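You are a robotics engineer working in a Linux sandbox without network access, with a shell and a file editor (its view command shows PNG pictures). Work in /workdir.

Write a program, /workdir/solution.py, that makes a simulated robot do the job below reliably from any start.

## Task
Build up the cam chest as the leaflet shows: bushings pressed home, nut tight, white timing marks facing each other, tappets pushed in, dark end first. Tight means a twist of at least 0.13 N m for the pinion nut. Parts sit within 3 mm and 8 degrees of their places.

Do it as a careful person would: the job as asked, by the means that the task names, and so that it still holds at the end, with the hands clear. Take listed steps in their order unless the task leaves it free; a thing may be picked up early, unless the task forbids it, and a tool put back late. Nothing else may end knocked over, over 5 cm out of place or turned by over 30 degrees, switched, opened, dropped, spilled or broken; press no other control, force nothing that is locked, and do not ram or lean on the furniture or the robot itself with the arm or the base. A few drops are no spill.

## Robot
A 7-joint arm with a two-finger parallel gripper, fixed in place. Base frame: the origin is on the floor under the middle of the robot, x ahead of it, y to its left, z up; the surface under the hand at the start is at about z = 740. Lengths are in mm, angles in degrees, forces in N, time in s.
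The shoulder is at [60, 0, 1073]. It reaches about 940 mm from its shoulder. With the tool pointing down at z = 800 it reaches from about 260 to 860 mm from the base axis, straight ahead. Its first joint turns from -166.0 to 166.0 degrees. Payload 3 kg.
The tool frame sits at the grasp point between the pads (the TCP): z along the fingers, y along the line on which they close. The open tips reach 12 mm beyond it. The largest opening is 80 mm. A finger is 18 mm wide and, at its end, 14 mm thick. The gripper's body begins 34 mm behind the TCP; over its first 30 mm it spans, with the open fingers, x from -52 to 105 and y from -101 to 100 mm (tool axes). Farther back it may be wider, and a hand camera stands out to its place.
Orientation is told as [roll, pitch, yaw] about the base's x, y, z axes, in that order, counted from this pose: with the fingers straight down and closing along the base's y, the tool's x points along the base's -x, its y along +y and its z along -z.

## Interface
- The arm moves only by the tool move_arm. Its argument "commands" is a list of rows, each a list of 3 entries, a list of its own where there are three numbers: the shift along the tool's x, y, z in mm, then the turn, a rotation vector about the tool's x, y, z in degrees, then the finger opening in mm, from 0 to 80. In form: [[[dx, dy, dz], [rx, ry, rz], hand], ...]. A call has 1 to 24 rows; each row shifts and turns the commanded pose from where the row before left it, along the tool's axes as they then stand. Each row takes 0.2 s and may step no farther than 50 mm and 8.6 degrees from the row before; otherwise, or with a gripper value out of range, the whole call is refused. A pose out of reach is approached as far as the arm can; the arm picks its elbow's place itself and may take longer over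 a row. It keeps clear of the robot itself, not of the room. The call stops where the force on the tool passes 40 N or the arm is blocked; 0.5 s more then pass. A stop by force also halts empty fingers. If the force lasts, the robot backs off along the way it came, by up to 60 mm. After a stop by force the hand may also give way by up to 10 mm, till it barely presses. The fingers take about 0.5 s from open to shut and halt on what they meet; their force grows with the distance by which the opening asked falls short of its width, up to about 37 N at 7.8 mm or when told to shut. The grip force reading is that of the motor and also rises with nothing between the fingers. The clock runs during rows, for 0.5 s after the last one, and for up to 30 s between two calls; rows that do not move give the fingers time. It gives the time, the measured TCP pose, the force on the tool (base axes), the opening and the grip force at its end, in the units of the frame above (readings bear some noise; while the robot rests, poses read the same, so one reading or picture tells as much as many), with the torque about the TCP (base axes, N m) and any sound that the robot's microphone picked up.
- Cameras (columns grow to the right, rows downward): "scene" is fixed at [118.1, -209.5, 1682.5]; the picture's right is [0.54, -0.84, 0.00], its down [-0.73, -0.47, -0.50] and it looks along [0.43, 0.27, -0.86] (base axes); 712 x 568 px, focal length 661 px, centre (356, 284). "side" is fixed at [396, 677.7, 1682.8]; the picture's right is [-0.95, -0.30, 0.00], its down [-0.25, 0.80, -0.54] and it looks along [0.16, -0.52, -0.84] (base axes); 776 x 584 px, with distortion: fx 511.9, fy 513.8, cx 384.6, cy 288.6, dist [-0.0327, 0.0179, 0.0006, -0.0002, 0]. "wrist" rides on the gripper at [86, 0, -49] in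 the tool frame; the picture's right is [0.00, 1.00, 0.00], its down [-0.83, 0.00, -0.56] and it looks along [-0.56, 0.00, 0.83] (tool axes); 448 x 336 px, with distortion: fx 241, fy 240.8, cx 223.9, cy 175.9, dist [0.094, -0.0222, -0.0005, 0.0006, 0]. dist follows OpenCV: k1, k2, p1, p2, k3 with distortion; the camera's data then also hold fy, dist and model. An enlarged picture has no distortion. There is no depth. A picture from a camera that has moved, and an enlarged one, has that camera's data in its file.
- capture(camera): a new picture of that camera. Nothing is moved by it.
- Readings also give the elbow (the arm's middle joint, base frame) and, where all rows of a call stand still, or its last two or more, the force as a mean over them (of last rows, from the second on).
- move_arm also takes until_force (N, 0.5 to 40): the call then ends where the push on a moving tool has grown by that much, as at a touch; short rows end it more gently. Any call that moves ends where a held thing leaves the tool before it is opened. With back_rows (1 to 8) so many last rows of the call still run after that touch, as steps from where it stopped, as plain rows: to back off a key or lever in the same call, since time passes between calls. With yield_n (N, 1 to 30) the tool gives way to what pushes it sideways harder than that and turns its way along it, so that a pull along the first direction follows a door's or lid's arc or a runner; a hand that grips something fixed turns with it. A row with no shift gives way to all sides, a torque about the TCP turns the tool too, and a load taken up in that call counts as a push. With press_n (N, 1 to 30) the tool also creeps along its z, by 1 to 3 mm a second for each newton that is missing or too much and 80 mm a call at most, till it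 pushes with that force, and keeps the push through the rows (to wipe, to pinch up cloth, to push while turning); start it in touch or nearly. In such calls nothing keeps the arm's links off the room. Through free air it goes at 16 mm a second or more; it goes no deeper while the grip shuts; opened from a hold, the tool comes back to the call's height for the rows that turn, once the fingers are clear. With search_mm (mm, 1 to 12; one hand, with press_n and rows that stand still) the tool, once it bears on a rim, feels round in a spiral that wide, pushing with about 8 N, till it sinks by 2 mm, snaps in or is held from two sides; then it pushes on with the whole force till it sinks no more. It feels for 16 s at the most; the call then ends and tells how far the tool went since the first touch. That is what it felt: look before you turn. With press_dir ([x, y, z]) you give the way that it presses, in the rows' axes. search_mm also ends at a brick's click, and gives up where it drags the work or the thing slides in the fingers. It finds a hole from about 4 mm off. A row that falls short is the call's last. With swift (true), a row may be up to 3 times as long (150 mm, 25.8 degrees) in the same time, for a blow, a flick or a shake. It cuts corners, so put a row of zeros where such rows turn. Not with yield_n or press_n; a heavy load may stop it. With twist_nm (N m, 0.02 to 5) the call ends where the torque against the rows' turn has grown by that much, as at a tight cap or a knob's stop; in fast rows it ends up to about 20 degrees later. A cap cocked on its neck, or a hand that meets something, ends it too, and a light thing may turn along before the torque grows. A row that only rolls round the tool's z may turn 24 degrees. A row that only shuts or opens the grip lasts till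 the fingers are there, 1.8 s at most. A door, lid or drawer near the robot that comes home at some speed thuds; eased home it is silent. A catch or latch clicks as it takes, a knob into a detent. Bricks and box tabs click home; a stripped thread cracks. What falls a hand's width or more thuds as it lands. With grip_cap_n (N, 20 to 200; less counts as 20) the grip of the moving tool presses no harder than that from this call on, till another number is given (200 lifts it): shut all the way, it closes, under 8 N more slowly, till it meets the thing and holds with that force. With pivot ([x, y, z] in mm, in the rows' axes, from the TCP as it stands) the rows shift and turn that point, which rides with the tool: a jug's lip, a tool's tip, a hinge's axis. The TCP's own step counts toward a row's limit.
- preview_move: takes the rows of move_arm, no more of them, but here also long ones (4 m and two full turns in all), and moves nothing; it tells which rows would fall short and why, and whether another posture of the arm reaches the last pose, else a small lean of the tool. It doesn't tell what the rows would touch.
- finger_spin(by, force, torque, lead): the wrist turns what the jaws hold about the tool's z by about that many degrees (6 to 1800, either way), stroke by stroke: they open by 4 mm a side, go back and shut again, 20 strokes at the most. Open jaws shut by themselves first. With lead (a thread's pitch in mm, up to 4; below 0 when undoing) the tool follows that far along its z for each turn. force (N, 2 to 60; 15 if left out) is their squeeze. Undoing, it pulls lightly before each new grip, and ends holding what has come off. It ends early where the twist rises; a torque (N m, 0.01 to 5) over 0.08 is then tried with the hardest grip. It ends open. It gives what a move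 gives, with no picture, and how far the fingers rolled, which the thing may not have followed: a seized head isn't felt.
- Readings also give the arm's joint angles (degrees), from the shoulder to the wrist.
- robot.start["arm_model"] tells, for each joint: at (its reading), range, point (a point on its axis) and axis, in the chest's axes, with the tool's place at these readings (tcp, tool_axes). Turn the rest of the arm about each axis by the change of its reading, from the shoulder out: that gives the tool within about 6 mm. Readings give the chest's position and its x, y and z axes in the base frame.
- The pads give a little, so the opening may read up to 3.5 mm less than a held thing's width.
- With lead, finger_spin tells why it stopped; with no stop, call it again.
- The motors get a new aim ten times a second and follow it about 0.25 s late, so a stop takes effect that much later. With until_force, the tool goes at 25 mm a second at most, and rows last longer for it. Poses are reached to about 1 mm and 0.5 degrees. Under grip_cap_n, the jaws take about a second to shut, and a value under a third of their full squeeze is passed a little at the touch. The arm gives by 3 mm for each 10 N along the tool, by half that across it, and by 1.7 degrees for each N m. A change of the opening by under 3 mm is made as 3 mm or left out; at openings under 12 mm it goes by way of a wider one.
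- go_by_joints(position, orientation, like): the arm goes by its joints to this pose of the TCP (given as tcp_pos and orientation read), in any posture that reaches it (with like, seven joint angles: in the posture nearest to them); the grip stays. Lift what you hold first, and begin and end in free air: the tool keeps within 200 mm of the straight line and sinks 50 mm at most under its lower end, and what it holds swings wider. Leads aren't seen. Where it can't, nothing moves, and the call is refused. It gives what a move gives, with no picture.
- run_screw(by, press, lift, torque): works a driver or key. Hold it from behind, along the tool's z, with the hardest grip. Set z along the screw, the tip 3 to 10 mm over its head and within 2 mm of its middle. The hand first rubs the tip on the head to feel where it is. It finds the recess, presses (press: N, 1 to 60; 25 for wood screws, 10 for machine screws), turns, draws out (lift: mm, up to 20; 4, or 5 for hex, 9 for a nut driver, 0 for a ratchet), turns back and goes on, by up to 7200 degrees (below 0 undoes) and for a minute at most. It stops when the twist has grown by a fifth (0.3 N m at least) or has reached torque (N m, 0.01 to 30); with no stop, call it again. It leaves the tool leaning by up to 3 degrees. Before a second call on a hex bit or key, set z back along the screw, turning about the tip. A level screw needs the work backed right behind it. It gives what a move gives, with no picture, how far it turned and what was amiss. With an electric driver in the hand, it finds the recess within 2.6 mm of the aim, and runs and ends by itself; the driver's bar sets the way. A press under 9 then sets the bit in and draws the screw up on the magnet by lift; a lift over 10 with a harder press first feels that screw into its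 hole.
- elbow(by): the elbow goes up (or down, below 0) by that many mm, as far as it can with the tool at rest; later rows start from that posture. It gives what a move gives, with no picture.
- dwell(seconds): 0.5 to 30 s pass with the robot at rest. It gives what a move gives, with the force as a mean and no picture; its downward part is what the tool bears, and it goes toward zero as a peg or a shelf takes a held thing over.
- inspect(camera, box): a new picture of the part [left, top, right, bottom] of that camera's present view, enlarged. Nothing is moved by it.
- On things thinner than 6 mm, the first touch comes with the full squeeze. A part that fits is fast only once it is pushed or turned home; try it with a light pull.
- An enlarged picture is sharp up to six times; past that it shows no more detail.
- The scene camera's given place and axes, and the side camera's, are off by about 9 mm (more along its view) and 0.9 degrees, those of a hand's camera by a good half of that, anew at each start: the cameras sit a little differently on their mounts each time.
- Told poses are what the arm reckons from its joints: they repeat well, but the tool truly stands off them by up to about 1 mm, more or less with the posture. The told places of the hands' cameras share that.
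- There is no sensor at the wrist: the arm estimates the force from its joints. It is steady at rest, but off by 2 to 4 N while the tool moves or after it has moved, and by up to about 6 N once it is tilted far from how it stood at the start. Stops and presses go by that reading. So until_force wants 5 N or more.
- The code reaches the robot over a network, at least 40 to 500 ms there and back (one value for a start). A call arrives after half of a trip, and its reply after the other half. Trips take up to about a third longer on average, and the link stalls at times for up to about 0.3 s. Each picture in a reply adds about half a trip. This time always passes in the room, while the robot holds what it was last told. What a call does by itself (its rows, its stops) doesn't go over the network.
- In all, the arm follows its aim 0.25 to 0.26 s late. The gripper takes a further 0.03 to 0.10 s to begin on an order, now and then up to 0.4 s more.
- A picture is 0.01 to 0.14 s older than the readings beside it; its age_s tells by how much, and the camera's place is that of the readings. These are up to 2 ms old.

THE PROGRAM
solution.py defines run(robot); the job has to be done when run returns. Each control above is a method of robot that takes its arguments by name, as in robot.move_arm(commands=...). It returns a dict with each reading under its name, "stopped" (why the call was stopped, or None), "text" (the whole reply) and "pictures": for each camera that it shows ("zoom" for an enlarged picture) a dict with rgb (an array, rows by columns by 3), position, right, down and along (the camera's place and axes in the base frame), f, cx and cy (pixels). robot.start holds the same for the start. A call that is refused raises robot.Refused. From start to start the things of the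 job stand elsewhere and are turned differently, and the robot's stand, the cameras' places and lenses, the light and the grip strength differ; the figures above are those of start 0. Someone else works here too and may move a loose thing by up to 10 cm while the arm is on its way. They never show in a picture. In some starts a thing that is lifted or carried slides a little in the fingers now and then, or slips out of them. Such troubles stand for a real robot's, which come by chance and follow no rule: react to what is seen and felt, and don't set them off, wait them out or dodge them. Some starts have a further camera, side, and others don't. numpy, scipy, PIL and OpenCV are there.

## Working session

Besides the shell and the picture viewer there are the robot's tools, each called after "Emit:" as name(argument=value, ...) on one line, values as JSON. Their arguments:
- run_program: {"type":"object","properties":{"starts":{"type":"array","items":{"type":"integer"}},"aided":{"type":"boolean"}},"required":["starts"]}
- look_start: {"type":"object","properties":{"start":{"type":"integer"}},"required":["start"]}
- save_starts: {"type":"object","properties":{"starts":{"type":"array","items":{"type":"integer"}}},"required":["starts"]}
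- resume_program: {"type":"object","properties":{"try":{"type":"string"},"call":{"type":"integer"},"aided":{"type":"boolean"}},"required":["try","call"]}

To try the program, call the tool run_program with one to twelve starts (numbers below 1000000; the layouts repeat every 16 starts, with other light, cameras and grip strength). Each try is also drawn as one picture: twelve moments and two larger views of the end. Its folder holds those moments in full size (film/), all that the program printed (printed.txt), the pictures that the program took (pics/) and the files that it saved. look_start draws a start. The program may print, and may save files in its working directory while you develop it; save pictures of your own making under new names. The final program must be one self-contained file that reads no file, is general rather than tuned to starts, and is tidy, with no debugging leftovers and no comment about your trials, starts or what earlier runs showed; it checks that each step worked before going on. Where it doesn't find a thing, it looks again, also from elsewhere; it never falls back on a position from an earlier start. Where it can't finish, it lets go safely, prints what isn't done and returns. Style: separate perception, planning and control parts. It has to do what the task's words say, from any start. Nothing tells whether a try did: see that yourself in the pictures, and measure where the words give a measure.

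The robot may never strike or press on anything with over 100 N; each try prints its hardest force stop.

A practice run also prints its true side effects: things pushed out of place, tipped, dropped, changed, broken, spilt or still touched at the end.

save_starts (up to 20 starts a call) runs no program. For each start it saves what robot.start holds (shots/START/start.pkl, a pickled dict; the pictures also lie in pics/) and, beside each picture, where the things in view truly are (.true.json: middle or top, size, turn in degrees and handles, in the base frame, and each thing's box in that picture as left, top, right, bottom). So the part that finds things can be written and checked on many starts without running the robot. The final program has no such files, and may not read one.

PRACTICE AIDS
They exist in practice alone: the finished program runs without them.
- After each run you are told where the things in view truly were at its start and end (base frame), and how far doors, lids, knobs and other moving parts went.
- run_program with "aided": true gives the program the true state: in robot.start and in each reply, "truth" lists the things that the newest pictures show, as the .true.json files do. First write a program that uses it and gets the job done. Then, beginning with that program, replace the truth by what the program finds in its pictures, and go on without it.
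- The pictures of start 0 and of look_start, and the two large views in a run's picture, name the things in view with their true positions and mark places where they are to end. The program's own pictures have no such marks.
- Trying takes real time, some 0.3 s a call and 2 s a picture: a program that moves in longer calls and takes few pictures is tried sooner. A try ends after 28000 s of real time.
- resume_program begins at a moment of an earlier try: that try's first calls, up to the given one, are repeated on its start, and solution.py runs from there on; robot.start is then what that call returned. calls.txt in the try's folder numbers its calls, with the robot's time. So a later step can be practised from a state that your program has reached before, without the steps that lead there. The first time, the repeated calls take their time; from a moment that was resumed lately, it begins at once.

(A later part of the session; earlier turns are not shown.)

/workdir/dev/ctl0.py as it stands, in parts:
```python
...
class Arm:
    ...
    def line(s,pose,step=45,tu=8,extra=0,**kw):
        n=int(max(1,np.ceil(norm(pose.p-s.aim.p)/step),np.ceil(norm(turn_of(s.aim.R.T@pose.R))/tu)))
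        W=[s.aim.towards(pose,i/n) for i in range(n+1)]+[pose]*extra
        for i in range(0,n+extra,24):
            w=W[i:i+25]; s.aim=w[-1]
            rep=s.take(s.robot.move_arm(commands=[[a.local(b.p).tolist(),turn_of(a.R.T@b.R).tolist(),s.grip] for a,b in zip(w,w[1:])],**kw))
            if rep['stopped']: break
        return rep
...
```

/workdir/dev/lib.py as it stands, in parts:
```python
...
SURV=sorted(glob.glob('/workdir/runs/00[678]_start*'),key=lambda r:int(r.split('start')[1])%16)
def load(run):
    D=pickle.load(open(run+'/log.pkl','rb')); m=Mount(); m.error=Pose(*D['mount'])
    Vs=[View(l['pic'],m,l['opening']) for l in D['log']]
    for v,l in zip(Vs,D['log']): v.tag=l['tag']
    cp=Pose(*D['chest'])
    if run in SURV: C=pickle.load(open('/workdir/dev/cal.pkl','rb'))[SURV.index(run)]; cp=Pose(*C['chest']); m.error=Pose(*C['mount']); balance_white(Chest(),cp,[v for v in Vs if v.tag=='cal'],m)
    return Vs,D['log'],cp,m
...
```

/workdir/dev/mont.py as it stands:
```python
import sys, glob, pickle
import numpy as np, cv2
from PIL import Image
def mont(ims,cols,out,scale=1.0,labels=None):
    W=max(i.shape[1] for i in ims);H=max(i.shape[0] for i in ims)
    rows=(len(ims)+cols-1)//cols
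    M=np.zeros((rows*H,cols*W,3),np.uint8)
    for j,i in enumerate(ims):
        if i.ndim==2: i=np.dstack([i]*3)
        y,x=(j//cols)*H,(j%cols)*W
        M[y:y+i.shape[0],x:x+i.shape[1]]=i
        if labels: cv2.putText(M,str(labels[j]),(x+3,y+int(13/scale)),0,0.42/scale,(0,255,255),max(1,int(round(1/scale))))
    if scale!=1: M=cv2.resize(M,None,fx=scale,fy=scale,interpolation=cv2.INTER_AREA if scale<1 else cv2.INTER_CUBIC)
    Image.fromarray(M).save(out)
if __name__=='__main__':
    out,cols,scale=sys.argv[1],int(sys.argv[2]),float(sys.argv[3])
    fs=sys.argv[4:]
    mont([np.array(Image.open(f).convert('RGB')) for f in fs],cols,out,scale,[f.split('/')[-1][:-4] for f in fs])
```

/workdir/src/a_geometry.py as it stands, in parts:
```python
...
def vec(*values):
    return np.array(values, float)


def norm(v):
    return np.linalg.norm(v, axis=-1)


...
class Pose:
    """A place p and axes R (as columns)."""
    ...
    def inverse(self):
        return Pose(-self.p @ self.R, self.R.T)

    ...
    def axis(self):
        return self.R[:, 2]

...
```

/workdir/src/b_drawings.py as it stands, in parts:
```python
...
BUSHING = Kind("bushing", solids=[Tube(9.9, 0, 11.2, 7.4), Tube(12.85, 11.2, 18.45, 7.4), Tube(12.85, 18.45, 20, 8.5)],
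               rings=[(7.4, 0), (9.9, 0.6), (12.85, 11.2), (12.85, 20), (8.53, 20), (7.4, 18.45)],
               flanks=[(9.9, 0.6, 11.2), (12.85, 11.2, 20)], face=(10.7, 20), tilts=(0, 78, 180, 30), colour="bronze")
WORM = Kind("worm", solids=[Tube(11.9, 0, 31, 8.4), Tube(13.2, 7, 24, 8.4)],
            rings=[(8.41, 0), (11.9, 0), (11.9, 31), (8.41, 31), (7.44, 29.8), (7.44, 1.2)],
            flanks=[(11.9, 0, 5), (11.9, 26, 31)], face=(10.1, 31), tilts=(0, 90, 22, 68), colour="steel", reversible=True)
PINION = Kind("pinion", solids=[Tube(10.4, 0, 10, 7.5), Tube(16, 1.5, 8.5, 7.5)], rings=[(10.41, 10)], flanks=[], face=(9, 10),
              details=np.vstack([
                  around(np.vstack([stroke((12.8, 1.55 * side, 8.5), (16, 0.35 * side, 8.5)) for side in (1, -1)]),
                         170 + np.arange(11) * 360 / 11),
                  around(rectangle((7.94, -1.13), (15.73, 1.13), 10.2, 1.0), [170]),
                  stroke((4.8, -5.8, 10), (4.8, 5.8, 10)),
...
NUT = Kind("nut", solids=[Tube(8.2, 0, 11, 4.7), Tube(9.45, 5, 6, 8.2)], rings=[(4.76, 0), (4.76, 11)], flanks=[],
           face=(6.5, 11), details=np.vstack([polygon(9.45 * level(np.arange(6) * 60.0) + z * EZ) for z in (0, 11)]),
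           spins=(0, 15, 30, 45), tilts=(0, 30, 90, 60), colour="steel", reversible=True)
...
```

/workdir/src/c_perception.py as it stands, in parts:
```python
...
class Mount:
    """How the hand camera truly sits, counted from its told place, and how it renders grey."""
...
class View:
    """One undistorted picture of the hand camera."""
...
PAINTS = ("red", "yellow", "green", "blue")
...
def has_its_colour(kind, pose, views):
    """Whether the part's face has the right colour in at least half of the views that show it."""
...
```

```bash
cd /workdir; sed -n 1,420p src/c_perception.py
```

```text
# ======================================================================================
# Perception
# ======================================================================================

class Mount:
    """How the hand camera truly sits, counted from its told place, and how it renders grey."""

    def __init__(self):
        self.error = Pose()
        self.white = np.float32([1, 0.85, 0.71])


def grain_of(image, strictness=1.0):
    """Each pixel's edge as a complex number: twice the direction across it, and a length from 0 (none) to 1."""
    across, down = (cv2.Sobel(image, cv2.CV_32F, *order, scale=1 / 8) for order in ((1, 0), (0, 1)))

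    def total(product):
        return cv2.transform(product, np.ones((1, 3), np.float32))

    xx, yy, xy = total(across * across), total(down * down), total(across * down)
    faint = strictness * (1.5 + 0.02 * np.sqrt(total(image * image)))
    grain = (xx - yy + 2j * xy) / (xx + yy + faint ** 2 + 0.3 * cv2.blur(xx + yy, (5, 5)))
    grain[[0, -1]] = grain[:, [0, -1]] = 0
    return grain.astype(np.complex64)


class View:
    """One undistorted picture of the hand camera."""

    def __init__(self, picture, mount, opening):
        self.rgb = np.asarray(picture["rgb"], np.uint8)
        axes = np.array([picture["right"], picture["down"], picture["along"]], float).T
        self.told = Pose(picture["position"], Rotation.from_matrix(axes).as_matrix())
        self.mount = mount
        self.f = float(picture["f"])
        self.centre = vec(picture["cx"], picture["cy"]) - 0.5
        self.size = vec(self.rgb.shape[1], self.rgb.shape[0])
        self.fingers = [box.moved(self.told @ TOLD_CAMERA.inverse()) for box in finger_boxes(opening)]

    @cached_property
    def smooth(self):
        return cv2.GaussianBlur(self.rgb.astype(np.float32), (0, 0), 0.8)

    @cached_property
    def grain(self):
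        return grain_of(self.smooth) * self.clear_of(self.fingers)

    def clear_of(self, solids):
        """A mask of the pixels that show none of these solids."""
        coarse = np.stack(np.meshgrid(*(np.arange(1.5, n, 4) for n in self.size)), -1)
        points = (self.camera.p + 1000 * self.rays(coarse)).reshape(-1, 3)
        hidden = np.any([solid.hides(points, self.camera.p, 1) for solid in solids], 0).reshape(coarse.shape[:2])
        return cv2.resize(hidden.astype(np.float32), self.rgb.shape[1::-1]) == 0

    @property
    def camera(self):
        return self.told @ self.mount.error

    def project(self, points):
        local = self.camera.local(points)
        return self.centre + self.f * local[..., :2] / np.maximum(local[..., 2:], 1.0)

    def shows(self, pixels, border=3):
        return ((pixels >= border) & (pixels <= self.size - 1 - border)).all(-1)

    def scale(self, point):
        """Pixels per mm at that point."""
        return self.f / max(self.camera.local(point)[2], 1.0)

    def rays(self, pixels):
        flat = (np.asarray(pixels, float) - self.centre) / self.f
        return np.concatenate([flat, np.ones_like(flat[..., :1])], -1) @ self.camera.R.T

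    def onto_level(self, pixels, height):
        eye, rays = self.camera.p, self.rays(pixels)
        return eye + rays * (height - eye[2]) / np.minimum(rays[..., 2:], -1e-3)

    def sees(self, point, border=3, screens=()):
        return bool(self.shows(self.project(point), border)
                    and not any(solid.hides(point[None], self.camera.p)[0] for solid in [*self.fingers, *screens]))

    def agreement(self, pixels, normals, shifts):
        """How well the picture's grain follows these edges, for each shift of them: about 0 by chance, 1 at best."""
        stride = vec(1, self.size[0])
        grain = self.grain.take((np.rint(pixels) @ stride).astype(int) + (np.rint(shifts) @ stride).astype(int)[:, None], mode="clip")
        wanted = (normals[:, 0] - 1j * normals[:, 1]) ** 2
        wanted -= wanted.sum() / max(len(wanted), 1)
        return (grain @ wanted.astype(np.complex64)).real / max(np.abs(wanted).sum(), 30)

    def sample(self, pixels):
        """The colours at an array (rows, columns, 2) of pixels."""
        return cv2.remap(self.smooth, pixels.astype(np.float32), None, cv2.INTER_LINEAR, borderMode=cv2.BORDER_REPLICATE)

    def trace(self, shape, pose, screens=()):
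        """The shape's visible edges: their points, their pixels and their normals in the picture."""
        eye = self.camera.p
        edges = unhidden(placed(shape.edges(pose.local(eye)), pose), eye, [*self.fingers, *screens], 0.7)
        pixels = self.project(edges[:, 0])
        along = unit(self.project(edges[:, 0] + 0.05 * edges[:, 1]) - pixels)
        keep = self.shows(pixels)
        return edges[keep, 0], pixels[keep], along[keep, ::-1] * (-1, 1)

    def nearest_edges(self, pixels, normals, reach):
        """Along each normal, the offset of the likeliest edge within about `reach` pixels, and a weight for it."""
        step = 0.5 if reach < 3 else 1.0
        offsets = np.arange(-np.ceil(2.5 * reach + 2), np.ceil(2.5 * reach + 2) + 0.1, step)
        line = pixels[:, None] + offsets[:, None] * normals[:, None]
        aside = 1.5 * normals[:, None, ::-1] * (-1, 1)
        left, middle, right = self.sample(line - aside), self.sample(line), self.sample(line + aside)
        profile = (left + middle + right) / 3
        across = norm(profile[:, 2:] - profile[:, :-2]) / (2 * step)
        along = norm(right - left)[:, 1:-1] / 3
        faint = 2.0 + 0.025 * norm(profile[:, 1:-1])
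        strength = across ** 2 / (across ** 2 + 3 * along ** 2 + faint ** 2)
        peak = (across[:, 1:-1] >= across[:, :-2]) & (across[:, 1:-1] > across[:, 2:])
        weights = peak * strength[:, 1:-1] * np.exp(-0.5 * (offsets[2:-2] / reach) ** 2)
        rows, best = np.arange(len(pixels)), weights.argmax(1)
        a, b, c = (across[rows, best + k] for k in range(3))
        return offsets[best + 2] + 0.5 * step * np.clip((a - c) / np.minimum(a - 2 * b + c, -1e-6), -1, 1), weights[rows, best]

    def misfit(self, shape, pose, reach, screens=()):
        """Edge points, the directions in which the picture would shift them, by how many mm, and weights."""
        points, pixels, normals = self.trace(shape, pose, screens)
        if len(points) == 0:
            return np.zeros((0, 3)), np.zeros((0, 3)), np.zeros(0), np.zeros(0)
        camera = self.camera
        scales = self.f / camera.local(points)[:, 2]
        offsets, weights = self.nearest_edges(pixels, normals, max(0.9, reach * scales.mean()))
        depthward = -((pixels - self.centre) * normals).sum(1) / self.f
        return points, np.c_[normals, depthward] @ camera.R.T, offsets / scales, weights


def motion_rows(points, directions, about):
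    """How far a shift (mm) and a turn (degrees) about a point carry each point along its direction."""
    return np.c_[directions, np.radians(np.cross(points - about, directions))]


def fit_pose(shape, pose, views, reaches, freedom, screens=(), about=None):
    """Moves a shape onto the edges in the views. Freedom: how far it may shift and turn in each base axis.

    Gives the pose and its support: the share of the edges that the pictures bear out, in the direction where it is least.
    """
    about = pose.p if about is None else about
    stiffness = np.diag(1 / np.maximum(np.array(freedom, float), 1e-4) ** 2)
    moved = np.zeros(6)
    for reach in reaches:
        points, directions, gaps, weights = map(np.concatenate, zip(*(v.misfit(shape, pose, reach, screens) for v in views)))
        if len(points) < 10:
            return pose, 0.0
        rows = motion_rows(points, directions, about + moved[:3])
        weighted = rows.T * weights / (3 * reach) ** 2
        step = np.linalg.solve(weighted @ rows + stiffness, weighted @ gaps - stiffness @ moved)
        pose = pose.turned(turn(step[3:]), about + moved[:3]).shifted(step[:3])
        moved += step
    shares = np.linalg.solve(directions.T @ directions + np.eye(3), directions.T * weights @ directions + weights.mean() * np.eye(3))
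    return pose, float(np.linalg.eigvals(shares).real.min())


def calibrate_roughly(chest, pose, sightings, mount):
    """Makes the chest's poses as spotted in single views agree, by moving the camera's mount."""
    marks = np.array([*chest.patches.values(), *(vec(x, y, chest.WALL_TOP) for x, y in chest.BOSSES)])
    seen = [(view, view.project(spotted @ marks)) for view, spotted in sightings]

    def unpack(x):
        mount.error = Pose(x[4:7], turn(x[7:]))
        return Pose(pose.p + x[:3], yawed(x[3]) @ pose.R)

    def misses(x):
        points = unpack(x) @ marks
        return np.concatenate([(view.project(points) - pixels).ravel() for view, pixels in seen]
                              + [x / vec(20, 20, 10, 5, 8, 8, 8, 0.7, 0.7, 0.7)])

    return unpack(least_squares(misses, np.zeros(10), loss="soft_l1").x)


def calibrate(chest, pose, views, mount):
    """Fits the chest's pose and the camera's mount together to views from several sides."""
    stiffness = np.diag(1 / vec(20, 20, 5, 1e-3, 1e-3, 5, 8, 8, 8, 1, 1, 1) ** 2)
    support = 0.0
    for reach in (2, 1.5, 1, 1, 0.7, 0.5, 0.4, 0.4):
        rows, gaps, weights = [], [], []
        for view in views:
            points, directions, gap, weight = view.misfit(chest, pose, reach)
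            camera = view.camera
            rows.append(np.c_[motion_rows(points, directions, pose.p),
                              -motion_rows(camera.local(points), directions @ camera.R, 0)])
            gaps.append(gap)
            weights.append(weight)
        rows, gaps, weights = np.vstack(rows), np.concatenate(gaps), np.concatenate(weights)
        weighted = rows.T * weights / (3 * reach) ** 2
        step = np.linalg.solve(weighted @ rows + stiffness, weighted @ gaps)
        pose = pose.turned(turn(step[3:6]), pose.p).shifted(step[:3])
        mount.error = mount.error @ Pose(step[6:9], turn(step[9:]))
        support = float(weights.mean())
    return pose, support


PAINTS = ("red", "yellow", "green", "blue")
COLOURS = {
    "red": ((-16, 16), (0.4, 1)), "yellow": ((38, 64), (0.45, 1)), "green": ((80, 165), (0.22, 1)), "blue": ((195, 255), (0.3, 1)),
    "bronze": ((15, 41), (0.42, 1)), "brass": ((39, 70), (0.3, 1)), "steel": ((0, 360), (0, 0.42)),
}


def colour_mask(rgb, name):
    """Where an image has that colour's range of hue and saturation."""
    hue, saturation, value = cv2.split(cv2.cvtColor(np.asarray(rgb, np.float32) / 255, cv2.COLOR_RGB2HSV))
    (low, high), (palest, deepest) = COLOURS[name]
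    return ((hue - low) % 360 <= high - low) & (saturation >= palest) & (saturation <= deepest) & (value > 0.06)


def colour_spots(view, name, height, smallest, largest):
    """Where spots of that colour and area (in square mm) would lie at that height."""
    _, _, stats, middles = cv2.connectedComponentsWithStats(colour_mask(view.smooth / view.mount.white, name).astype(np.uint8))
    spots = view.onto_level(middles[1:], height)
    return [spot for spot, area in zip(spots, stats[1:, cv2.CC_STAT_AREA])
            if smallest < area / view.scale(spot) ** 2 < largest]


def spot_chest(chest, view, bench):
    """The chest's rough pose from the pattern of its four coloured patches, or None."""
    spots = {name: colour_spots(view, name, bench + chest.BLOCK_TOP, 40, 450) for name in PAINTS}
    best, best_count = None, 2.2
    for first, second in itertools.combinations(PAINTS, 2):
        span = chest.patches[second] - chest.patches[first]
        for a, b in itertools.product(spots[first], spots[second]):
            if abs(norm(b - a) / norm(span) - 1) < 0.12:
                R = yawed(heading(b - a) - heading(span))
                pose = Pose((a + b) / 2 - R @ (chest.patches[first] + span / 2), R)
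                count = sum(np.exp(-(norm(np.array(spots[name]) - pose @ patch).min() / 14) ** 2)
                            for name, patch in chest.patches.items() if spots[name])
                if count > best_count:
                    best, best_count = pose, count
    if best is None:
        return None
    pose, support = fit_pose(chest, best, [view], (5, 4, 3, 2, 1.5, 1, 1), (20, 20, 20, 0, 0, 5))
    return pose if support > 0.28 else None


def grain_map(views, frame, low, high, height, cell):
    """The views' mean grain on a level plane: columns run along the frame's x, rows along its y."""
    size = tuple(np.ceil((np.array(high) - low) / cell).astype(int).tolist())
    total, count = np.zeros(size[::-1], np.complex64), np.full(size[::-1], 0.5, np.float32)
    for view in views:
        camera = view.camera
        plane = np.c_[cell * camera.R.T @ frame.R[:, :2], camera.local(frame @ vec(*low, height))]
        to_picture = np.r_[view.f * plane[:2] + np.outer(view.centre, plane[2]), plane[2:]]
        flags = cv2.INTER_LINEAR | cv2.WARP_INVERSE_MAP
        seen = cv2.erode(cv2.warpPerspective(view.clear_of(view.fingers).astype(np.uint8), to_picture, size, flags=flags), None)
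        left, top, width, depth = cv2.boundingRect(seen)
        if min(width, depth) > 5:
            part = np.s_[top:top + depth, left:left + width]
            total[part] += seen[part] * grain_of(cv2.warpPerspective(view.smooth, to_picture, size, flags=flags)[part])
            count += seen
    return total / count


def find_fixture(fixture, views, frame, low, high, yaws, count=5):
    """The likeliest poses of a fixture between two corners of a frame on the bench, each with its support."""
    cell, reach = 2.0, int(norm(fixture.outline[:, 0, :2]).max() / 2) + 2
    grain = grain_map(views, frame, low, high, fixture.outline[0, 0, 2], cell)
    grain = cv2.copyMakeBorder(np.dstack([grain.real, grain.imag]), *[reach] * 4, cv2.BORDER_CONSTANT)
    best = best_yaw = 0
    for yaw in yaws:
        outline = placed(fixture.outline, Pose(R=yawed(yaw)))
        columns, rows = np.rint(outline[:, 0, :2] / cell).astype(int).T + reach
        across = (outline[:, 1, 1] - 1j * outline[:, 1, 0]) ** 2 / len(outline)
        stencil = np.zeros((2 * reach + 1, 2 * reach + 1, 2), np.float32)
        np.add.at(stencil, (rows, columns), np.c_[across.real, across.imag])
        score = cv2.matchTemplate(grain, stencil, cv2.TM_CCORR)
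        best, best_yaw = np.maximum(score, best), np.where(score > best, yaw, best_yaw)
    found = []
    for pixel in peaks(best, 12, 0.05)[:count]:
        for yaw in best_yaw[pixel[1], pixel[0]] + vec(0, 180):
            pose = frame @ Pose((*(low + cell * pixel), 0), yawed(yaw))
            near = [view for view in views if view.shows(view.project(pose @ fixture.outline[::10, 0])).any()]
            found.append(fit_pose(fixture, pose, near, (3, 2, 1, 1), (5, 5, 0, 0, 0, 3)))
    return sorted(found, key=lambda entry: -entry[1])


def peaks(score, spacing, least):
    """The pixels with the highest scores, best first, no two nearer than the spacing."""
    score, found = score.astype(np.float32), []
    while (best := cv2.minMaxLoc(score))[1] > least:
        found.append(best[3])
        cv2.circle(score, best[3], int(spacing), least - 1, -1)
    return np.array(found, int).reshape(-1, 2)


def busy_spots(view, height, known):
    """Pixels round which edges of all directions gather, as at a small part, away from the known solids."""
    scale = view.scale(view.onto_level(view.size / 2, height))
    clear = view.clear_of([*known, *view.fingers])
    grain = grain_of(view.smooth, 2.0)
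    grain *= np.abs(grain) * clear
    real, imaginary, size = cv2.split(cv2.GaussianBlur(np.dstack([grain.real, grain.imag, np.abs(grain)]), (0, 0), 7 * scale))
    busy = size - np.hypot(real, imaginary)
    return peaks(busy * (busy > 0.85 * ndimage.maximum_filter(busy, int(9 * scale))), 16 * scale, 0.045)


def spin_by_marks(kind, pose, views, screens=()):
    """Turns a gear about its axis till its white marks lie where the views show them."""
    angles = np.arange(360.0)
    spots = (np.array(kind.mark_radii)[:, None, None] * level(angles) + (kind.face[1] + 0.3) * EZ).reshape(-1, 3)
    total, count = np.zeros(360), np.full(360, 0.5)
    for view in views:
        eye, pixels = view.camera.p, view.project(pose @ spots).reshape(-1, 360, 2)
        hidden = np.any([solid.hides(pose @ spots, eye) for solid in [*Thing(kind, pose).solids, *view.fingers, *screens]], 0)
        seen = (view.shows(pixels) & ~hidden.reshape(-1, 360)).all(0)
        pale = np.log((view.sample(pixels) / view.mount.white).min(-1) + 8)
        contrast = pale - np.maximum(np.roll(pale, 14, 1), np.roll(pale, -14, 1))
        total += seen * np.sort(contrast, 0)[:3].mean(0).clip(0)
        count += seen
    white = ndimage.gaussian_filter1d(total / count, 3, mode="wrap")
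    score = sum(np.interp(angles + mark, angles, white, period=360) for mark in kind.marks)
    return pose @ Pose(R=yawed(angles[score.argmax()]))


def fit_part(kind, pose, views, screens=()):
    """A part's exact pose from a rough one, and its support."""
    middle = pose @ kind.middle
    pose, _ = fit_pose(kind, pose, views, (2.5, 2, 1.5, 1), (4, 4, 4, 10, 10, 10), screens, middle)
    if kind.marks and pose.axis[2] > -0.1:
        pose = spin_by_marks(kind, pose, views, screens)
    return fit_pose(kind, pose, views, (1.5, 1, 0.7, 0.5, 0.4, 0.4), (4, 4, 4, 10, 10, 10), screens, middle)


def rest_axes(kind, tilt):
    """The ways that a part may be turned when it rests with this tilt."""
    if tilt % 180 == 0:
        return [turn(tilt * EY) @ yawed(spin) for spin in kind.spins]
    return [yawed(yaw) @ turn(tilt * EY) @ yawed(30) for yaw in range(0, 180 if kind.reversible else 360, 12)]


def hunch_at(kind, tilt, view, pixel, bench, reach=12):
    """The resting pose near that pixel that agrees best with one view, and its score."""
    best = (-1.0, None)
    anchor = kind.face[1] * EZ if kind.colour in PAINTS else kind.middle
    for R in rest_axes(kind, tilt):
        height = bench - kind.lowest(R) + (R @ anchor)[2]
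        spot = view.onto_level(pixel, height)
        _, pixels, normals = view.trace(kind, Pose(spot - R @ anchor, R))
        steps = np.arange(-int(reach * view.scale(spot)), int(reach * view.scale(spot)) + 1)
        shifts = np.stack(np.meshgrid(steps, steps), -1).reshape(-1, 2)
        every = 1 + len(pixels) // 90
        scores = view.agreement(pixels[::every], normals[::every], shifts)
        if scores.max() > best[0]:
            best = (scores.max(), Pose(view.onto_level(pixel + shifts[scores.argmax()], height) - R @ anchor, R))
    return best


def sweep(kind, pose, view, views, screens):
    """Slides a pose found in one view along its line of sight till the other views agree best with it."""
    middle = pose @ kind.middle
    sight = view.camera.p - middle
    lifts = np.arange(-6.0, 46.0)[:, None] * sight / sight[2]
    scores, count = np.zeros(len(lifts)), 0.5
    for other in views:
        if norm(other.told.p - view.told.p) > 20 and other.sees(middle, 8, screens):
            _, pixels, normals = other.trace(kind, pose)
            scores += other.agreement(pixels, normals, other.project(middle + lifts) - other.project(middle))
            count += 1
    best = (scores - 0.002 * np.abs(lifts[:, 2])).argmax()
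    return scores[best] / count, pose.shifted(lifts[best])


def has_its_colour(kind, pose, views):
    """Whether the part's face has the right colour in at least half of the views that show it."""
    votes = []
    for view in views:
        spots = unhidden(ring((kind.face[1] + 0.1) * EZ, kind.face[0]), pose.local(view.camera.p), kind.solids)
        pixels = view.project(unhidden(placed(spots, pose), view.camera.p, view.fingers)[:, 0])
        if view.shows(pixels).sum() > 5:
            colour = np.median(view.sample(pixels[view.shows(pixels)][None]), 1, keepdims=True)
            votes += [colour_mask(colour / view.mount.white, kind.colour).item()] * bool(colour.max() < 250)
    return 2 * sum(votes) >= len(votes)


def balance_white(chest, pose, views, mount):
    """Takes the bare metal between the chest's coloured patches as grey."""
    spots = pose @ np.array([seat @ vec(-48.3, y, chest.BLOCK_TOP) for seat in chest.SEATS.values() for y in (-14, 14)])
    colours = np.vstack([view.sample(view.project(spots)[None])[0][[view.sees(spot) for spot in spots]] for view in views])
    mount.white = np.median(colours / colours.max(1, keepdims=True).clip(1), 0)


class Finder:
    """Finds parts in a set of views. What it has found, or been told of, is not looked at again."""

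    def __init__(self, views, bench, screens, known=()):
        self.views, self.bench, self.screens, self.known = views, bench, list(screens), []
        self.spots = {view: busy_spots(view, bench + 10, screens) for view in views}
        for part in known:
            self.claim(part)

    def claim(self, part):
        self.known.append(part)
        for view, pixels in self.spots.items():
            behind = view.onto_level(pixels, self.bench)
            self.spots[view] = pixels[~np.any([solid.hides(behind, view.camera.p, 9) for solid in part.solids], 0)]

    def leads(self, kind, tilt):
        if kind.colour in PAINTS and tilt < 90:
            return [(view, view.project(spot)) for view in self.views
                    for spot in colour_spots(view, kind.colour, self.bench + 45, 150, 1800) if view.sees(spot, 0, self.screens)]
        return [(view, pixel) for view, pixels in self.spots.items() for pixel in pixels]

    def candidates(self, kind, tilt):
        """Poses in which such a part seems to rest with about that tilt, with their support, likeliest first."""
        hunches = [(*hunch_at(kind, tilt, view, pixel, self.bench), view) for view, pixel in self.leads(kind, tilt)]
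        swept = [(score, *sweep(kind, pose, view, self.views, self.screens))
                 for score, pose, view in sorted(hunches, key=lambda hunch: -hunch[0])[:60]]
        tried = []
        for score, others, pose in sorted(swept, key=lambda hunch: -hunch[0] - 1.5 * hunch[1]):
            middle = pose @ kind.middle
            near = [view for view in self.views if view.sees(middle, 5, self.screens)]
            if len(tried) < 12 and near and all(norm(other[0] @ kind.middle - middle) > 10 or other[1] < 0.5 for other in tried):
                pose, support = fit_part(kind, pose, near, self.screens)
                tried.append((pose, support * (1 if has_its_colour(kind, pose, near) else 0.5), score, near))
```

```bash
cd /workdir; sed -n 420,425p src/c_perception.py; cat dev/lib.py dev/ctl0.py dev/x_survey.py dev/t4.py dev/t6.py dev/x_1.py
```

```text
                tried.append((pose, support * (1 if has_its_colour(kind, pose, near) else 0.5), score, near))
        tried.sort(key=lambda entry: -entry[1])
        return [e for i, e in enumerate(tried) if all(norm(e[0] @ kind.middle - o[0] @ kind.middle) > 15 for o in tried[:i])]
import glob,pickle,time,json,sys,os
for f in sorted(glob.glob('/workdir/src/[a-z]*.py')): exec(compile(open(f).read(),f,'exec'))
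from mont import mont
np.set_printoptions(suppress=True,precision=2,linewidth=160)
SURV=sorted(glob.glob('/workdir/runs/00[678]_start*'),key=lambda r:int(r.split('start')[1])%16)
def load(run):
    D=pickle.load(open(run+'/log.pkl','rb')); m=Mount(); m.error=Pose(*D['mount'])
    Vs=[View(l['pic'],m,l['opening']) for l in D['log']]
    for v,l in zip(Vs,D['log']): v.tag=l['tag']
    cp=Pose(*D['chest'])
    if run in SURV: C=pickle.load(open('/workdir/dev/cal.pkl','rb'))[SURV.index(run)]; cp=Pose(*C['chest']); m.error=Pose(*C['mount']); balance_white(Chest(),cp,[v for v in Vs if v.tag=='cal'],m)
    return Vs,D['log'],cp,m
def mosaic(Vs,cp,z,res,X=(-330,400),Y=(-560,600)):
    xs=np.arange(X[1],X[0],-res); ys=np.arange(Y[1],Y[0],-res)
    P=cp@np.stack([*np.meshgrid(xs,ys,indexing='ij'),np.full((len(xs),len(ys)),z)],-1)
    out=np.zeros(P.shape,np.uint8); best=np.full(P.shape[:2],1e9)
    for v in Vs:
        uv=v.project(P); d=norm((P-v.camera.p)[...,:2]); l=v.camera.local(P)
        ok=v.shows(uv)&(d<best)&~((l[...,1]/l[...,2]>.3)&(np.abs(l[...,0]/l[...,2])>.27))
        im=cv2.remap(v.rgb,uv.astype(np.float32),None,cv2.INTER_LINEAR); out[ok]=im[ok]; best[ok]=d[ok]
    return out
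def overlay(v,things,k=1,crop=None,col=(0,255,255)):
    im=cv2.resize(v.rgb,None,fx=k,fy=k,interpolation=cv2.INTER_CUBIC)
    for t in things:
        for u,w in ((v.trace(t.kind,t.pose)[1]+.5)*k-.5).round().astype(int): im[w,u]=col
    if crop:
        c=((v.project(things[0].middle)+.5)*k).astype(int); im=cv2.getRectSubPix(im,(crop,crop),(float(c[0])+.5,float(c[1])+.5))
    return im
KINDS={k.name:k for k in [*GEARS.values(),BUSHING,WORM,PINION,NUT,SHIM,TAPPET]}

import pickle, time
class Arm:
    def __init__(s,robot):
        s.robot=robot; s.K=Kinematics(robot.start); s.take(robot.start); s.aim=s.pose; s.grip=80.; s.log=[]; s.mount=Mount()
    def take(s,rep):
        s.last=rep; s.pose=Pose(rep['tcp_pos'],Rotation.from_euler('xyz',rep['orientation'],degrees=True).as_matrix()@DOWN); s.q=np.array(rep['joint angles'])
        if rep['stopped']: print('STOP',rep['stopped'])
        if 'commanded pose is now' in rep['text']: s.aim=s.pose
        return rep
    def err(s): return (s.pose.p-s.aim.p).round(1),turn_of(s.pose.R@s.aim.R.T).round(1)
    def line(s,pose,step=45,tu=8,extra=0,**kw):
        n=int(max(1,np.ceil(norm(pose.p-s.aim.p)/step),np.ceil(norm(turn_of(s.aim.R.T@pose.R))/tu)))
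        W=[s.aim.towards(pose,i/n) for i in range(n+1)]+[pose]*extra
        for i in range(0,n+extra,24):
            w=W[i:i+25]; s.aim=w[-1]
            rep=s.take(s.robot.move_arm(commands=[[a.local(b.p).tolist(),turn_of(a.R.T@b.R).tolist(),s.grip] for a,b in zip(w,w[1:])],**kw))
            if rep['stopped']: break
        return rep
    def jump(s,pose):
        q=s.K.solve(pose)
        if s.K.margin(q)<1: print('unreachable',pose.p,q); return False
        t=s.last['clock']
        try: rep=s.robot.go_by_joints(position=pose.p.tolist(),orientation=Rotation.from_matrix(pose.R@DOWN).as_euler('xyz',degrees=True).tolist(),like=q.tolist())
        except s.robot.Refused as e: print('REFUSED',e); return False
        s.aim=pose; s.take(rep); print('jump',round(s.last['clock']-t,1),*s.err(),(s.q-q).round(),q.round(), rep['text'].split('clock')[0]); return True
    def shot(s,tag,u=224,v=168,k=1):
        w,h=224/k,168/k; u=np.clip(u,w,448-w); v=np.clip(v,h,336-h)
        rep=s.robot.inspect(camera='wrist',box=[float(x) for x in(u-w,v-h,u+w,v+h)]); pic=rep['pictures']['zoom']
        s.log.append(dict(tag=tag,pic=pic,p=s.pose.p,R=s.pose.R,q=s.q,opening=s.last['opening'],truth=rep.get('truth')))
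        return View(pic,s.mount,s.last['opening'])
    def zoom(s,tag,P,k):
        l=(s.pose@TOLD_CAMERA@s.mount.error).local(P); x=l[:2]/l[2]; r2=x@x; u,v=vec(223.9,175.9)+241*x*(1+.094*r2-.0222*r2*r2)
        return s.shot(tag,u,v,k)
    def look(s,P,dist,yaw,pitch=0):
        R=yawed(yaw)@turn(pitch*EY)@DOWN; return s.at(P-dist*(R@TOLD_CAMERA.axis),R)
    def at(s,eye,R):
        ok=s.jump(Pose(eye-R@TOLD_CAMERA.p,R))
        return ok
    def save(s,name='log.pkl',**kw): pickle.dump(dict(log=s.log,mount=(s.mount.error.p,s.mount.error.R),**kw),open(name,'wb'))
def begin(robot):
    a=Arm(robot); ch=Chest(); sc=robot.start['pictures']['scene']; g=sc['position']+sc['along']*(740-sc['position'][2])/sc['along'][2]
    b0=heading(g-a.K.shoulder)
    for db in (0,-35,35):
        b=b0+db; a.at(vec(60,0,1120)+400*level(b),yawed(b)@turn(12*EY)@DOWN); pose=spot_chest(ch,a.shot('find'),740)
        if pose is not None: break
    print('chest',g.round(),pose.p,pose.yaw)
    views=[]; wide=[]; C=pose@vec(10,0,60)
    for yaw,pitch,dist in [(0,30,300),(-80,0,240),(0,0,200),(90,0,240),(170,0,220),(160,28,300)]:
        if a.look(C,dist,pose.yaw+yaw,pitch):
            wide.append(a.zoom('wide',C,1.15))
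            views+=[a.zoom('cal',pose@vec(10,y,60),2.2) for y in(-60,60)]
    S=[(v,spot_chest(ch,v,740)) for v in wide]; print([p is not None for v,p in S]); pose=calibrate_roughly(ch,pose,[x for x in S if x[1]],a.mount)
    pose,sup=calibrate(ch,pose,views,a.mount); print('cal',pose.p,pose.yaw,sup,a.mount.error.p,turn_of(a.mount.error.R))
    return a,ch,pose
def st(a,tag=''): l=a.last; print(tag,'t',l['clock'],'p',a.pose.p,'err',*a.err(),'F',l['contact_force'],'M',l['moment'],'op',l['opening'],l['finger_force'],l['text'].split('clock')[0],{k:v for k,v in l.items() if 'sound' in k or 'heard' in k})
def settle(a,pose):
    for i in range(5):
        e=pose.p-a.pose.p
        if norm(e)<.3: break
        a.line(a.aim.shifted(e),extra=1); print('   settle',(a.pose.p-pose.p).round(2),*a.err())
def run(robot):
    import sys; sys.stdout=open('out.txt','w',buffering=1)
    a,ch,pose=begin(robot)
    for x,yaw,ys in ((90,180,(0,170,320,460)),(-130,0,(490,340,170,0,-170,-340,-490)),(90,180,(-460,-320,-170))):
        for y in ys:
            eye=pose@vec(x,y,340); b=heading(eye-a.K.shoulder); eye-=level(b)*max(0,norm((eye-a.K.shoulder)[:2])-(560 if yaw==0 else 800))
            if a.at(eye,yawed((b+pose.yaw)/2+yaw if yaw==0 else b+yaw)@turn((24 if yaw==0 else 30)*EY)@DOWN):
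                for u,v in itertools.product((0,448),(0,336)): a.shot('survey',u,v,1.85)
    a.save(chest=(pose.p,pose.R))

from lib import *
cv2.setNumThreads(1)
for k in map(int,sys.argv[1:]):
    Vs,L,cp,m=load(SURV[k]); S=[v for v in Vs if v.tag=='survey']; ch=Chest(); bench=cp.p[2]; t0=time.time()
    balance_white(ch,cp,[v for v in Vs if v.tag=='cal'],m)
    lp=find_fixture(LEAFLET,S,cp,(120,-350),(350,350),np.arange(-30,30,.7))[0][0]
    screens=[LEAFLET.solids[0].moved(lp),Box((-55,-60,0),(85,60,70),cp),Box((-15,-120,0),(55,120,70),cp)]
    F=Finder(S,bench,screens); out=[]; print(k,'white',(m.white*100).round(1))
    tp=find_fixture(TAPPET_TRAY,S,cp,(-250,-500),(300,520),np.arange(0,180,3),1)[0]
    mid=tp[0]@vec(-4.35,0,0)
    for flip in (0,180):
        P=tp[0].turned(yawed(flip),mid); R=[]
        for c in CRADLES:
            q=P@c; R.append(fit_pose(TAPPET,q,[v for v in S if v.sees(q@TAPPET.middle)],(2,1.5,1,.7,.5),(4,4,2,3,3,5),about=q@TAPPET.middle))
        print('   tappets',round(tp[1],2),[round(r[1],2) for r in R],round(wrap(P.yaw-cp.yaw)))
        if abs(wrap(P.yaw-cp.yaw))<90: [F.claim(Thing(TAPPET,r[0])) for r in R]
    for kind,tilt in [(g,t) for g in GEARS.values() for t in (0,60,35)]+[(SHIM,0),(BUSHING,0),(WORM,0),(NUT,0),(PINION,0),(BUSHING,90),(WORM,90)]:
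        want=(4 if kind in(SHIM,BUSHING) else 1)-sum(p.kind is kind for p in F.known)
        if not want: continue
        t=time.time(); R=F.candidates(kind,tilt)
        out+=[(kind.name,tilt,cp.local(q@kind.middle),q.p,q.R,s,sc,len(n),len({tuple(v.told.p.round()) for v in n}),i<want and s>.36) for i,(q,s,sc,n) in enumerate(R)]
        print('  ',kind.name[:6],tilt,round(time.time()-t,1),'  '.join('%d,%d,%d t%d %.2f/%.2f n%d'%(*cp.local(q@kind.middle),angle_between(q.axis,EZ),s,sc,len({tuple(v.told.p.round()) for v in n})) for q,s,sc,n in R[:want+1]),flush=True)
        for r in R[:want]:
            if r[1]>.36: F.claim(Thing(kind,r[0]))
    pickle.dump(out,open(f'/tmp/det{k}.pkl','wb')); print('   total',time.time()-t0)
from lib import *
import collections
T=collections.defaultdict(list)
for k in range(16):
    out=pickle.load(open(f'/tmp/det{k}.pkl','rb')); seen=set()
    for name,tilt,loc,p,R,s,sc,n,c,ok in out:
        if ok or ((name,tilt) not in seen and s>.27): T[name,tilt].append('%s%d:%d/%d%s'%('' if ok else '!',k,s*100,sc*100,'*' if c<2 else ''))
        if not ok: seen.add((name,tilt))
    if sum(o[-1] for o in out)!=15: print('layout',k,collections.Counter(o[0][:4] for o in out if o[-1]))
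for k,v in T.items(): print(k,' '.join(v))
def run(robot):
    import sys; sys.stdout=open('out.txt','w',buffering=1)
    a,ch,cp=begin(robot)
    for tag,P,k in [('green',[718,208,785],3),('yellow',[431,280,785],3),('bush',[460,167,750],6),('red',[484,76,785],3),('worm',[464,-10,755],5),('shaft',cp@vec(41,20,70),3.5),('blue',[454,-170,785],3),('nut',[452,-234,746],6),('pinion',[418,-351,745],5),('tappet',[518,-302,768],3),('shim',[602,-323,757],5)]:
        for yaw,pitch,dist in [(-90,-25,220),(-90,0,190),(0,30,190),(0,0,190),(90,0,190),(90,-25,220),(150,10,190)]:
            if a.look(vec(*P),dist,yaw+heading(P)*.5,pitch): a.zoom(tag,P,k)
        a.line(a.aim.raised(60))
    for name,P,yaw in (('green',[460,167],0),('blue',[693,120],0)):
        a.grip=45; a.jump(hand_down([*P,860],0)); a.line(hand_down([*P,790],0)); settle(a,a.aim); a.zoom('pre',[*P,750],3)
        a.line(a.aim.raised(-24),step=5,until_force=8); st(a,'down'); a.zoom('pre',[*P,750],3)
        a.grip=0; a.line(a.aim); st(a,'shut'); a.zoom('held',a.pose@vec(0,0,15),3)
        a.line(a.aim.raised(100),step=20); st(a,'up'); a.zoom('held',a.pose@vec(0,0,15),3); a.shot('heldw')
        B=cp@ch.SEATS[name].p; T=hand_down(B+[0,0,38+26+5],60)
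        a.jump(T.raised(60)); a.line(T,step=15); st(a,'over'); settle(a,T); a.zoom('over',a.pose@vec(0,0,15),3); a.shot('overw')
        a.line(a.aim.raised(-22),step=2,until_force=8); st(a,'touch')
        for i in range(14):
            a.line(a.aim.raised(-2),step=2); st(a,'push')
            if a.last['stopped']: break
        a.zoom('in',a.pose@vec(0,0,15),3)
        a.line(Pose(a.pose.p,a.aim.R)); st(a,'relax'); a.grip=34; a.line(a.aim); st(a,'open'); a.line(a.aim.raised(80),step=20); a.look(B+[0,0,40],190,90); a.zoom('done',B+[0,0,40],5)
    a.save(chest=(cp.p,cp.R))
```

View /workdir/start0/pics/000_scene.png

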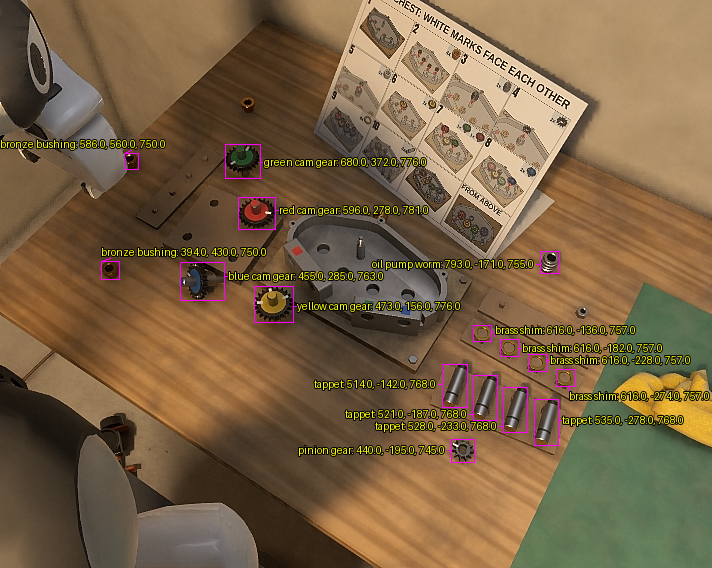

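```bash
cd /workdir; python3 - <<'E'
import re
s=open('src/c_perception.py').read()
s=s.replace("tried.append((pose, support * (1 if has_its_colour(kind, pose, near) else 0.5), score, near))",
"tried.append((pose, support * (1 if (pose.axis[2] < 0.7 and kind.colour not in PAINTS) or has_its_colour(kind, pose, near) else 0.5), score, near))")
open('src/c_perception.py','w').write(s)
s=open('dev/t4.py').read()
s=s.replace("(BUSHING,90),(WORM,90)]","(BUSHING,78),(WORM,90),(NUT,30),(PINION,20)]")
open('dev/t4.py','w').write(s)
E
cd dev; export OMP_NUM_THREADS=1; (timeout 550 python3 t4.py 0 1 2 3 4 5 6 7 > /tmp/t4a.txt 2>&1 &) ; timeout 550 python3 t4.py 8 9 10 11 12 13 14 15 > /tmp/t4b.txt 2>&1; sleep 15; timeout 20 python3 t6.py
```

```text
layout 0 Counter({'shim': 4, 'bush': 3, 'yell': 1, 'red ': 1, 'gree': 1, 'blue': 1, 'worm': 1, 'nut': 1, 'pini': 1})
layout 2 Counter({'shim': 4, 'bush': 4, 'yell': 1, 'red ': 1, 'gree': 1, 'blue': 1, 'worm': 1, 'pini': 1})
layout 3 Counter({'shim': 4, 'bush': 4, 'yell': 1, 'red ': 1, 'gree': 1, 'blue': 1, 'worm': 1, 'pini': 1})
layout 9 Counter({'bush': 4, 'shim': 3, 'yell': 1, 'red ': 1, 'gree': 1, 'blue': 1, 'worm': 1, 'nut': 1, 'pini': 1})
layout 15 Counter({'bush': 4, 'shim': 3, 'yell': 1, 'red ': 1, 'gree': 1, 'blue': 1, 'nut': 1, 'pini': 1, 'worm': 1})
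('yellow cam gear', 0) 0:57/41 1:63/49 2:68/48 4:60/44 5:58/41 7:66/49 8:60/47 11:66/44 12:60/49 13:58/41 14:54/42 15:60/45
('red cam gear', 0) 0:63/55 1:65/51 2:65/54 3:65/59 4:61/46 5:57/50 7:62/55 8:57/56 10:62/54 12:62/53 13:55/54 15:63/53
('green cam gear', 0) 0:55/47 1:56/47 2:66/57 3:60/44 4:56/38 5:53/44 6:64/42 7:61/46 8:54/43 9:67/52 10:63/49 11:63/46 12:60/53 13:51/49 14:53/50
('blue cam gear', 60) 0:45/32 13:48/37 14:52/43
('shim', 0) 0:63/81 0:61/78 0:59/80 0:58/79 1:64/79 1:64/72 1:62/80 1:60/79 2:70/73 2:69/75 2:67/76 2:66/76 3:65/83 3:65/81 3:65/76 3:65/80 4:62/79 4:58/73 4:57/80 4:57/77 5:55/80 5:54/74 5:53/77 5:52/77 6:67/81 6:67/85 6:65/80 6:65/76 7:63/77 7:62/75 7:62/78 7:60/79 8:56/77 8:54/76 8:54/76 8:54/77 9:69/78 9:68/77 9:66/77 10:63/79 10:62/79 10:61/79 10:60/79 11:68/75 11:67/75 11:65/77 11:63/75 12:63/80 12:63/78 12:62/76 12:62/78 13:55/78 13:54/79 13:52/80 13:52/80 14:63/80 14:63/82 14:62/78 14:61/79 15:60/79 15:59/76 15:58/80
('bushing', 0) 0:60/66 0:55/79 0:55/69 1:66/74 1:61/71 1:58/75 1:55/68 2:66/75 2:66/72 2:66/70 2:60/63 3:67/76 3:61/78 3:61/72 3:60/68 4:63/74 4:62/67 4:58/71 5:57/77 5:53/58 5:53/76 5:52/68 6:63/73 6:63/73 6:63/79 6:61/67 7:54/65 7:54/59 7:53/79 7:48/60 8:58/70 8:56/68 8:54/66 8:49/57 9:66/70 9:65/67 9:64/69 9:63/74 !9:27/67 10:65/78 10:60/77 10:59/69 10:57/70 11:65/67 11:65/74 11:63/68 11:58/61 12:67/63 12:65/77 12:61/69 12:57/74 13:58/70 13:52/68 13:50/72 13:49/68 14:62/69 14:59/71 14:56/69 14:48/61 15:59/65 15:58/70 15:53/64 15:39/64
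('worm', 0) 0:63/77 !0:32/34 1:63/73 !1:29/35 2:67/67 !2:29/33 3:69/72 !3:30/35 4:65/70 5:59/76 !5:28/34 6:67/67 !6:32/35 7:61/75 !7:28/36 8:58/73 !8:27/34 9:66/67 10:66/68 !10:30/36 !11:29/35 12:65/77 !12:32/33 13:51/60 14:51/70 !14:28/34
('nut', 0) 0:65/73 1:60/64 !1:27/47 !2:30/49 !3:33/56 4:58/68 !4:29/36 5:51/63 !5:29/39 6:70/68 !6:31/42 7:66/71 !7:28/39 8:58/59 9:75/63 !9:34/41 10:60/66 !10:28/39 11:74/72 !11:28/42 12:64/82 13:56/62 14:65/72 !14:27/39 15:53/68 !15:33/41
('pinion', 0) 0:56/46 1:47/23 2:55/27 3:50/38 4:56/38 5:45/36 6:59/38 7:51/38 8:44/31 9:53/43 10:46/24 11:54/33 12:55/41 13:45/35 14:46/29 15:45/24
('bushing', 78) !0:30/43 4:45/43
('blue cam gear', 0) 1:60/49 2:67/53 3:68/55 4:58/51 5:57/53 6:67/51 7:63/48 8:59/51 9:64/51 10:58/54 11:68/47 12:64/51 15:59/49
('nut', 30) !2:27/46 !3:28/47
('yellow cam gear', 60) 3:51/37 6:55/31 9:59/38 10:46/25
('red cam gear', 35) 6:57/49 9:65/58 11:65/45
('red cam gear', 60) !9:29/27 14:49/48
('worm', 90) 11:52/56 15:44/62
('green cam gear', 60) 15:45/31
```

```bash
cd /workdir
cd dev; cat > t15.py <<'E'
from lib import *
for k in range(16):
    D=pickle.load(open(SURV[k]+'/log.pkl','rb')); l=D['log'][0]; v=View(l['pic'],Mount(),80); T=Pose(l['p'],l['R']).inverse()@v.told
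    C=pickle.load(open('/workdir/dev/cal.pkl','rb'))[k]; cp=Pose(*C['chest'])
    out=pickle.load(open(f'/tmp/det{k}.pkl','rb'))
    print(k,T.p.round(1),round(v.f),' '.join('%s%s:%d(%d,%d)'%(o[0][:4],o[1] or '',norm((cp@o[2]-vec(60,0,0))[:2]),*o[2][:2]) for o in out if o[-1] and not 340<norm((cp@o[2]-vec(60,0,0))[:2])<745))
s=pickle.load(open(sorted(glob.glob('/workdir/shots/*/start.pkl'))[3],'rb')); print({k:(v if k not in('pictures','text','arm_model') else '..') for k,v in s.items()}); print({k:v for k,v in s['pictures']['wrist'].items() if k!='rgb'})
E
OMP_NUM_THREADS=1 timeout 200 python3 t15.py; grep -E "shut|touch|relax" ../runs/009_start12/out.txt | cut -c1-260
```

```text
0 [ 85.8  -0.  -48.3] 248 bush:886(234,395) bush:768(6,489) worm:753(213,-241)
1 [ 85.9  -0.  -48.6] 248 red :810(214,322) bush:767(93,441) pini:794(223,-299)
2 [ 86.1  -0.3 -48.6] 248 bush:821(156,397) bush:778(32,479) pini:798(263,-223)
3 [ 86.1  -0.1 -49. ] 248 gree:834(214,375) blue:308(-228,80)
4 [ 86.2  -0.7 -48.8] 248 red :783(211,298) gree:800(175,435) nut:789(133,-343)
5 [ 86.   -0.1 -48.5] 248 bush:811(233,428) nut:837(218,-264) pini:760(100,-308)
6 [ 86.   -0.3 -48.4] 248 bush:792(211,381) worm:870(215,-315) nut:765(114,-279)
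7 [ 85.6  -0.1 -48.7] 248 yell:331(-231,92) blue:845(207,361) bush:854(134,479) worm:765(233,-209) nut:795(252,-259)
8 [ 85.3  -0.  -48.1] 248 blue:317(-213,113) bush:797(220,326) bush:797(187,398) nut:847(249,-325)
9 [ 86.2  -0.1 -48.6] 248 bush:792(212,432) nut:823(177,-308)
10 [ 85.8  -0.2 -48.6] 248 gree:314(-229,149) bush:764(165,367) pini:791(206,-283)
11 [ 85.8  -0.2 -48.9] 248 gree:304(-221,40) bush:765(205,222) bush:824(275,193) nut:745(163,-316) pini:846(248,-374)
12 [ 86.5  -0.6 -48.5] 248 bush:762(133,474)
13 [ 86.   -0.5 -48.6] 248 yell:752(192,275) nut:822(202,-363)
14 [ 85.8   0.  -48.7] 248 bush:768(144,314) nut:804(265,-239) pini:804(253,-289)
15 [ 86.   -0.  -48.7] 248 bush:759(130,422) worm90:787(134,-407)
{'stopped': None, 'text': '..', 'clock': 0.0, 'tcp_pos': [277.0, -424.1, 1082.1], 'orientation': [0.0, 0.0, 0.0], 'contact_force': [0.0, 0.0, 0.0], 'moment': [0.0, 0.0, 0.0], 'opening': 79.9, 'finger_force': 0.0, 'joint angles': [-61.0, -12.7, -1.8, 131.1, -0.5, 61.5, -62.5], 'elbow': [62.9, -11.0, 1399.0], 'chest position': [-0.1, -0.1, 1073.2], 'chest axes': [[1.0, 0.0, 0.0], [0.0, 1.0, 0.0], [0.0, 0.0, 1.0]], 'pictures': '..', 'arm_model': '..'}
{'position': array([ 190.9, -423.8, 1131. ]), 'right': array([ 0.,  1., -0.]), 'down': array([0.83, 0.  , 0.56]), 'along': array([ 0.56, -0.  , -0.83]), 'f': 241.0, 'cx': 223.9, 'cy': 175.9, 'fy': 240.8, 'dist': array([ 0.09, -0.02, -0.  ,  0.  ,  0.  ]), 'model': 'radial', 'age_s': 0.046}
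shut t 279.0 p [460.2 167.3 766.2] err [ 0.1  0.  -0.2] [0.1 0.  0. ] F [0.6, 2.5, 0.8] M [-0.43, 0.08, -0.26] op 0.0 20.8  {}
touch t 295.7 p [ 579.  -108.2  792.2] err [-0.1 -0.3  4.5] [ 0.1  0.  -0.2] F [-2.3, 3.4, 4.7] M [-0.66, 0.14, -0.34] op 0.0 20.7  {}
relax t 304.7 p [ 580.6 -108.7  792.2] err [0.1 0.  0. ] [0. 0. 0.] F [-1.4, 2.0, 2.5] M [-0.38, 0.1, -0.28] op 0.0 0.5  {}
shut t 324.0 p [692.6 118.9 765.5] err [-0.2 -0.4 -0.2] [ 0.1 -0.1  0.1] F [1.3, -0.1, -0.9] M [-0.15, 0.22, -0.29] op 25.1 27.0  {}
touch t 340.4 p [ 601.2 -160.   794.7] err [0.4 0.3 6.7] [ 0.1 -0.1 -0.2] F [0.2, 1.5, -0.5] M [-0.11, 0.09, -0.34] op 24.3 27.6  {}
relax t 351.2 p [ 601.2 -159.8  792.5] err [0. 0. 0.] [ 0.1 -0.1 -0. ] F [-3.4, 5.5, 6.1] M [-0.41, 0.25, -0.25] op 24.3 27.0  {}
```

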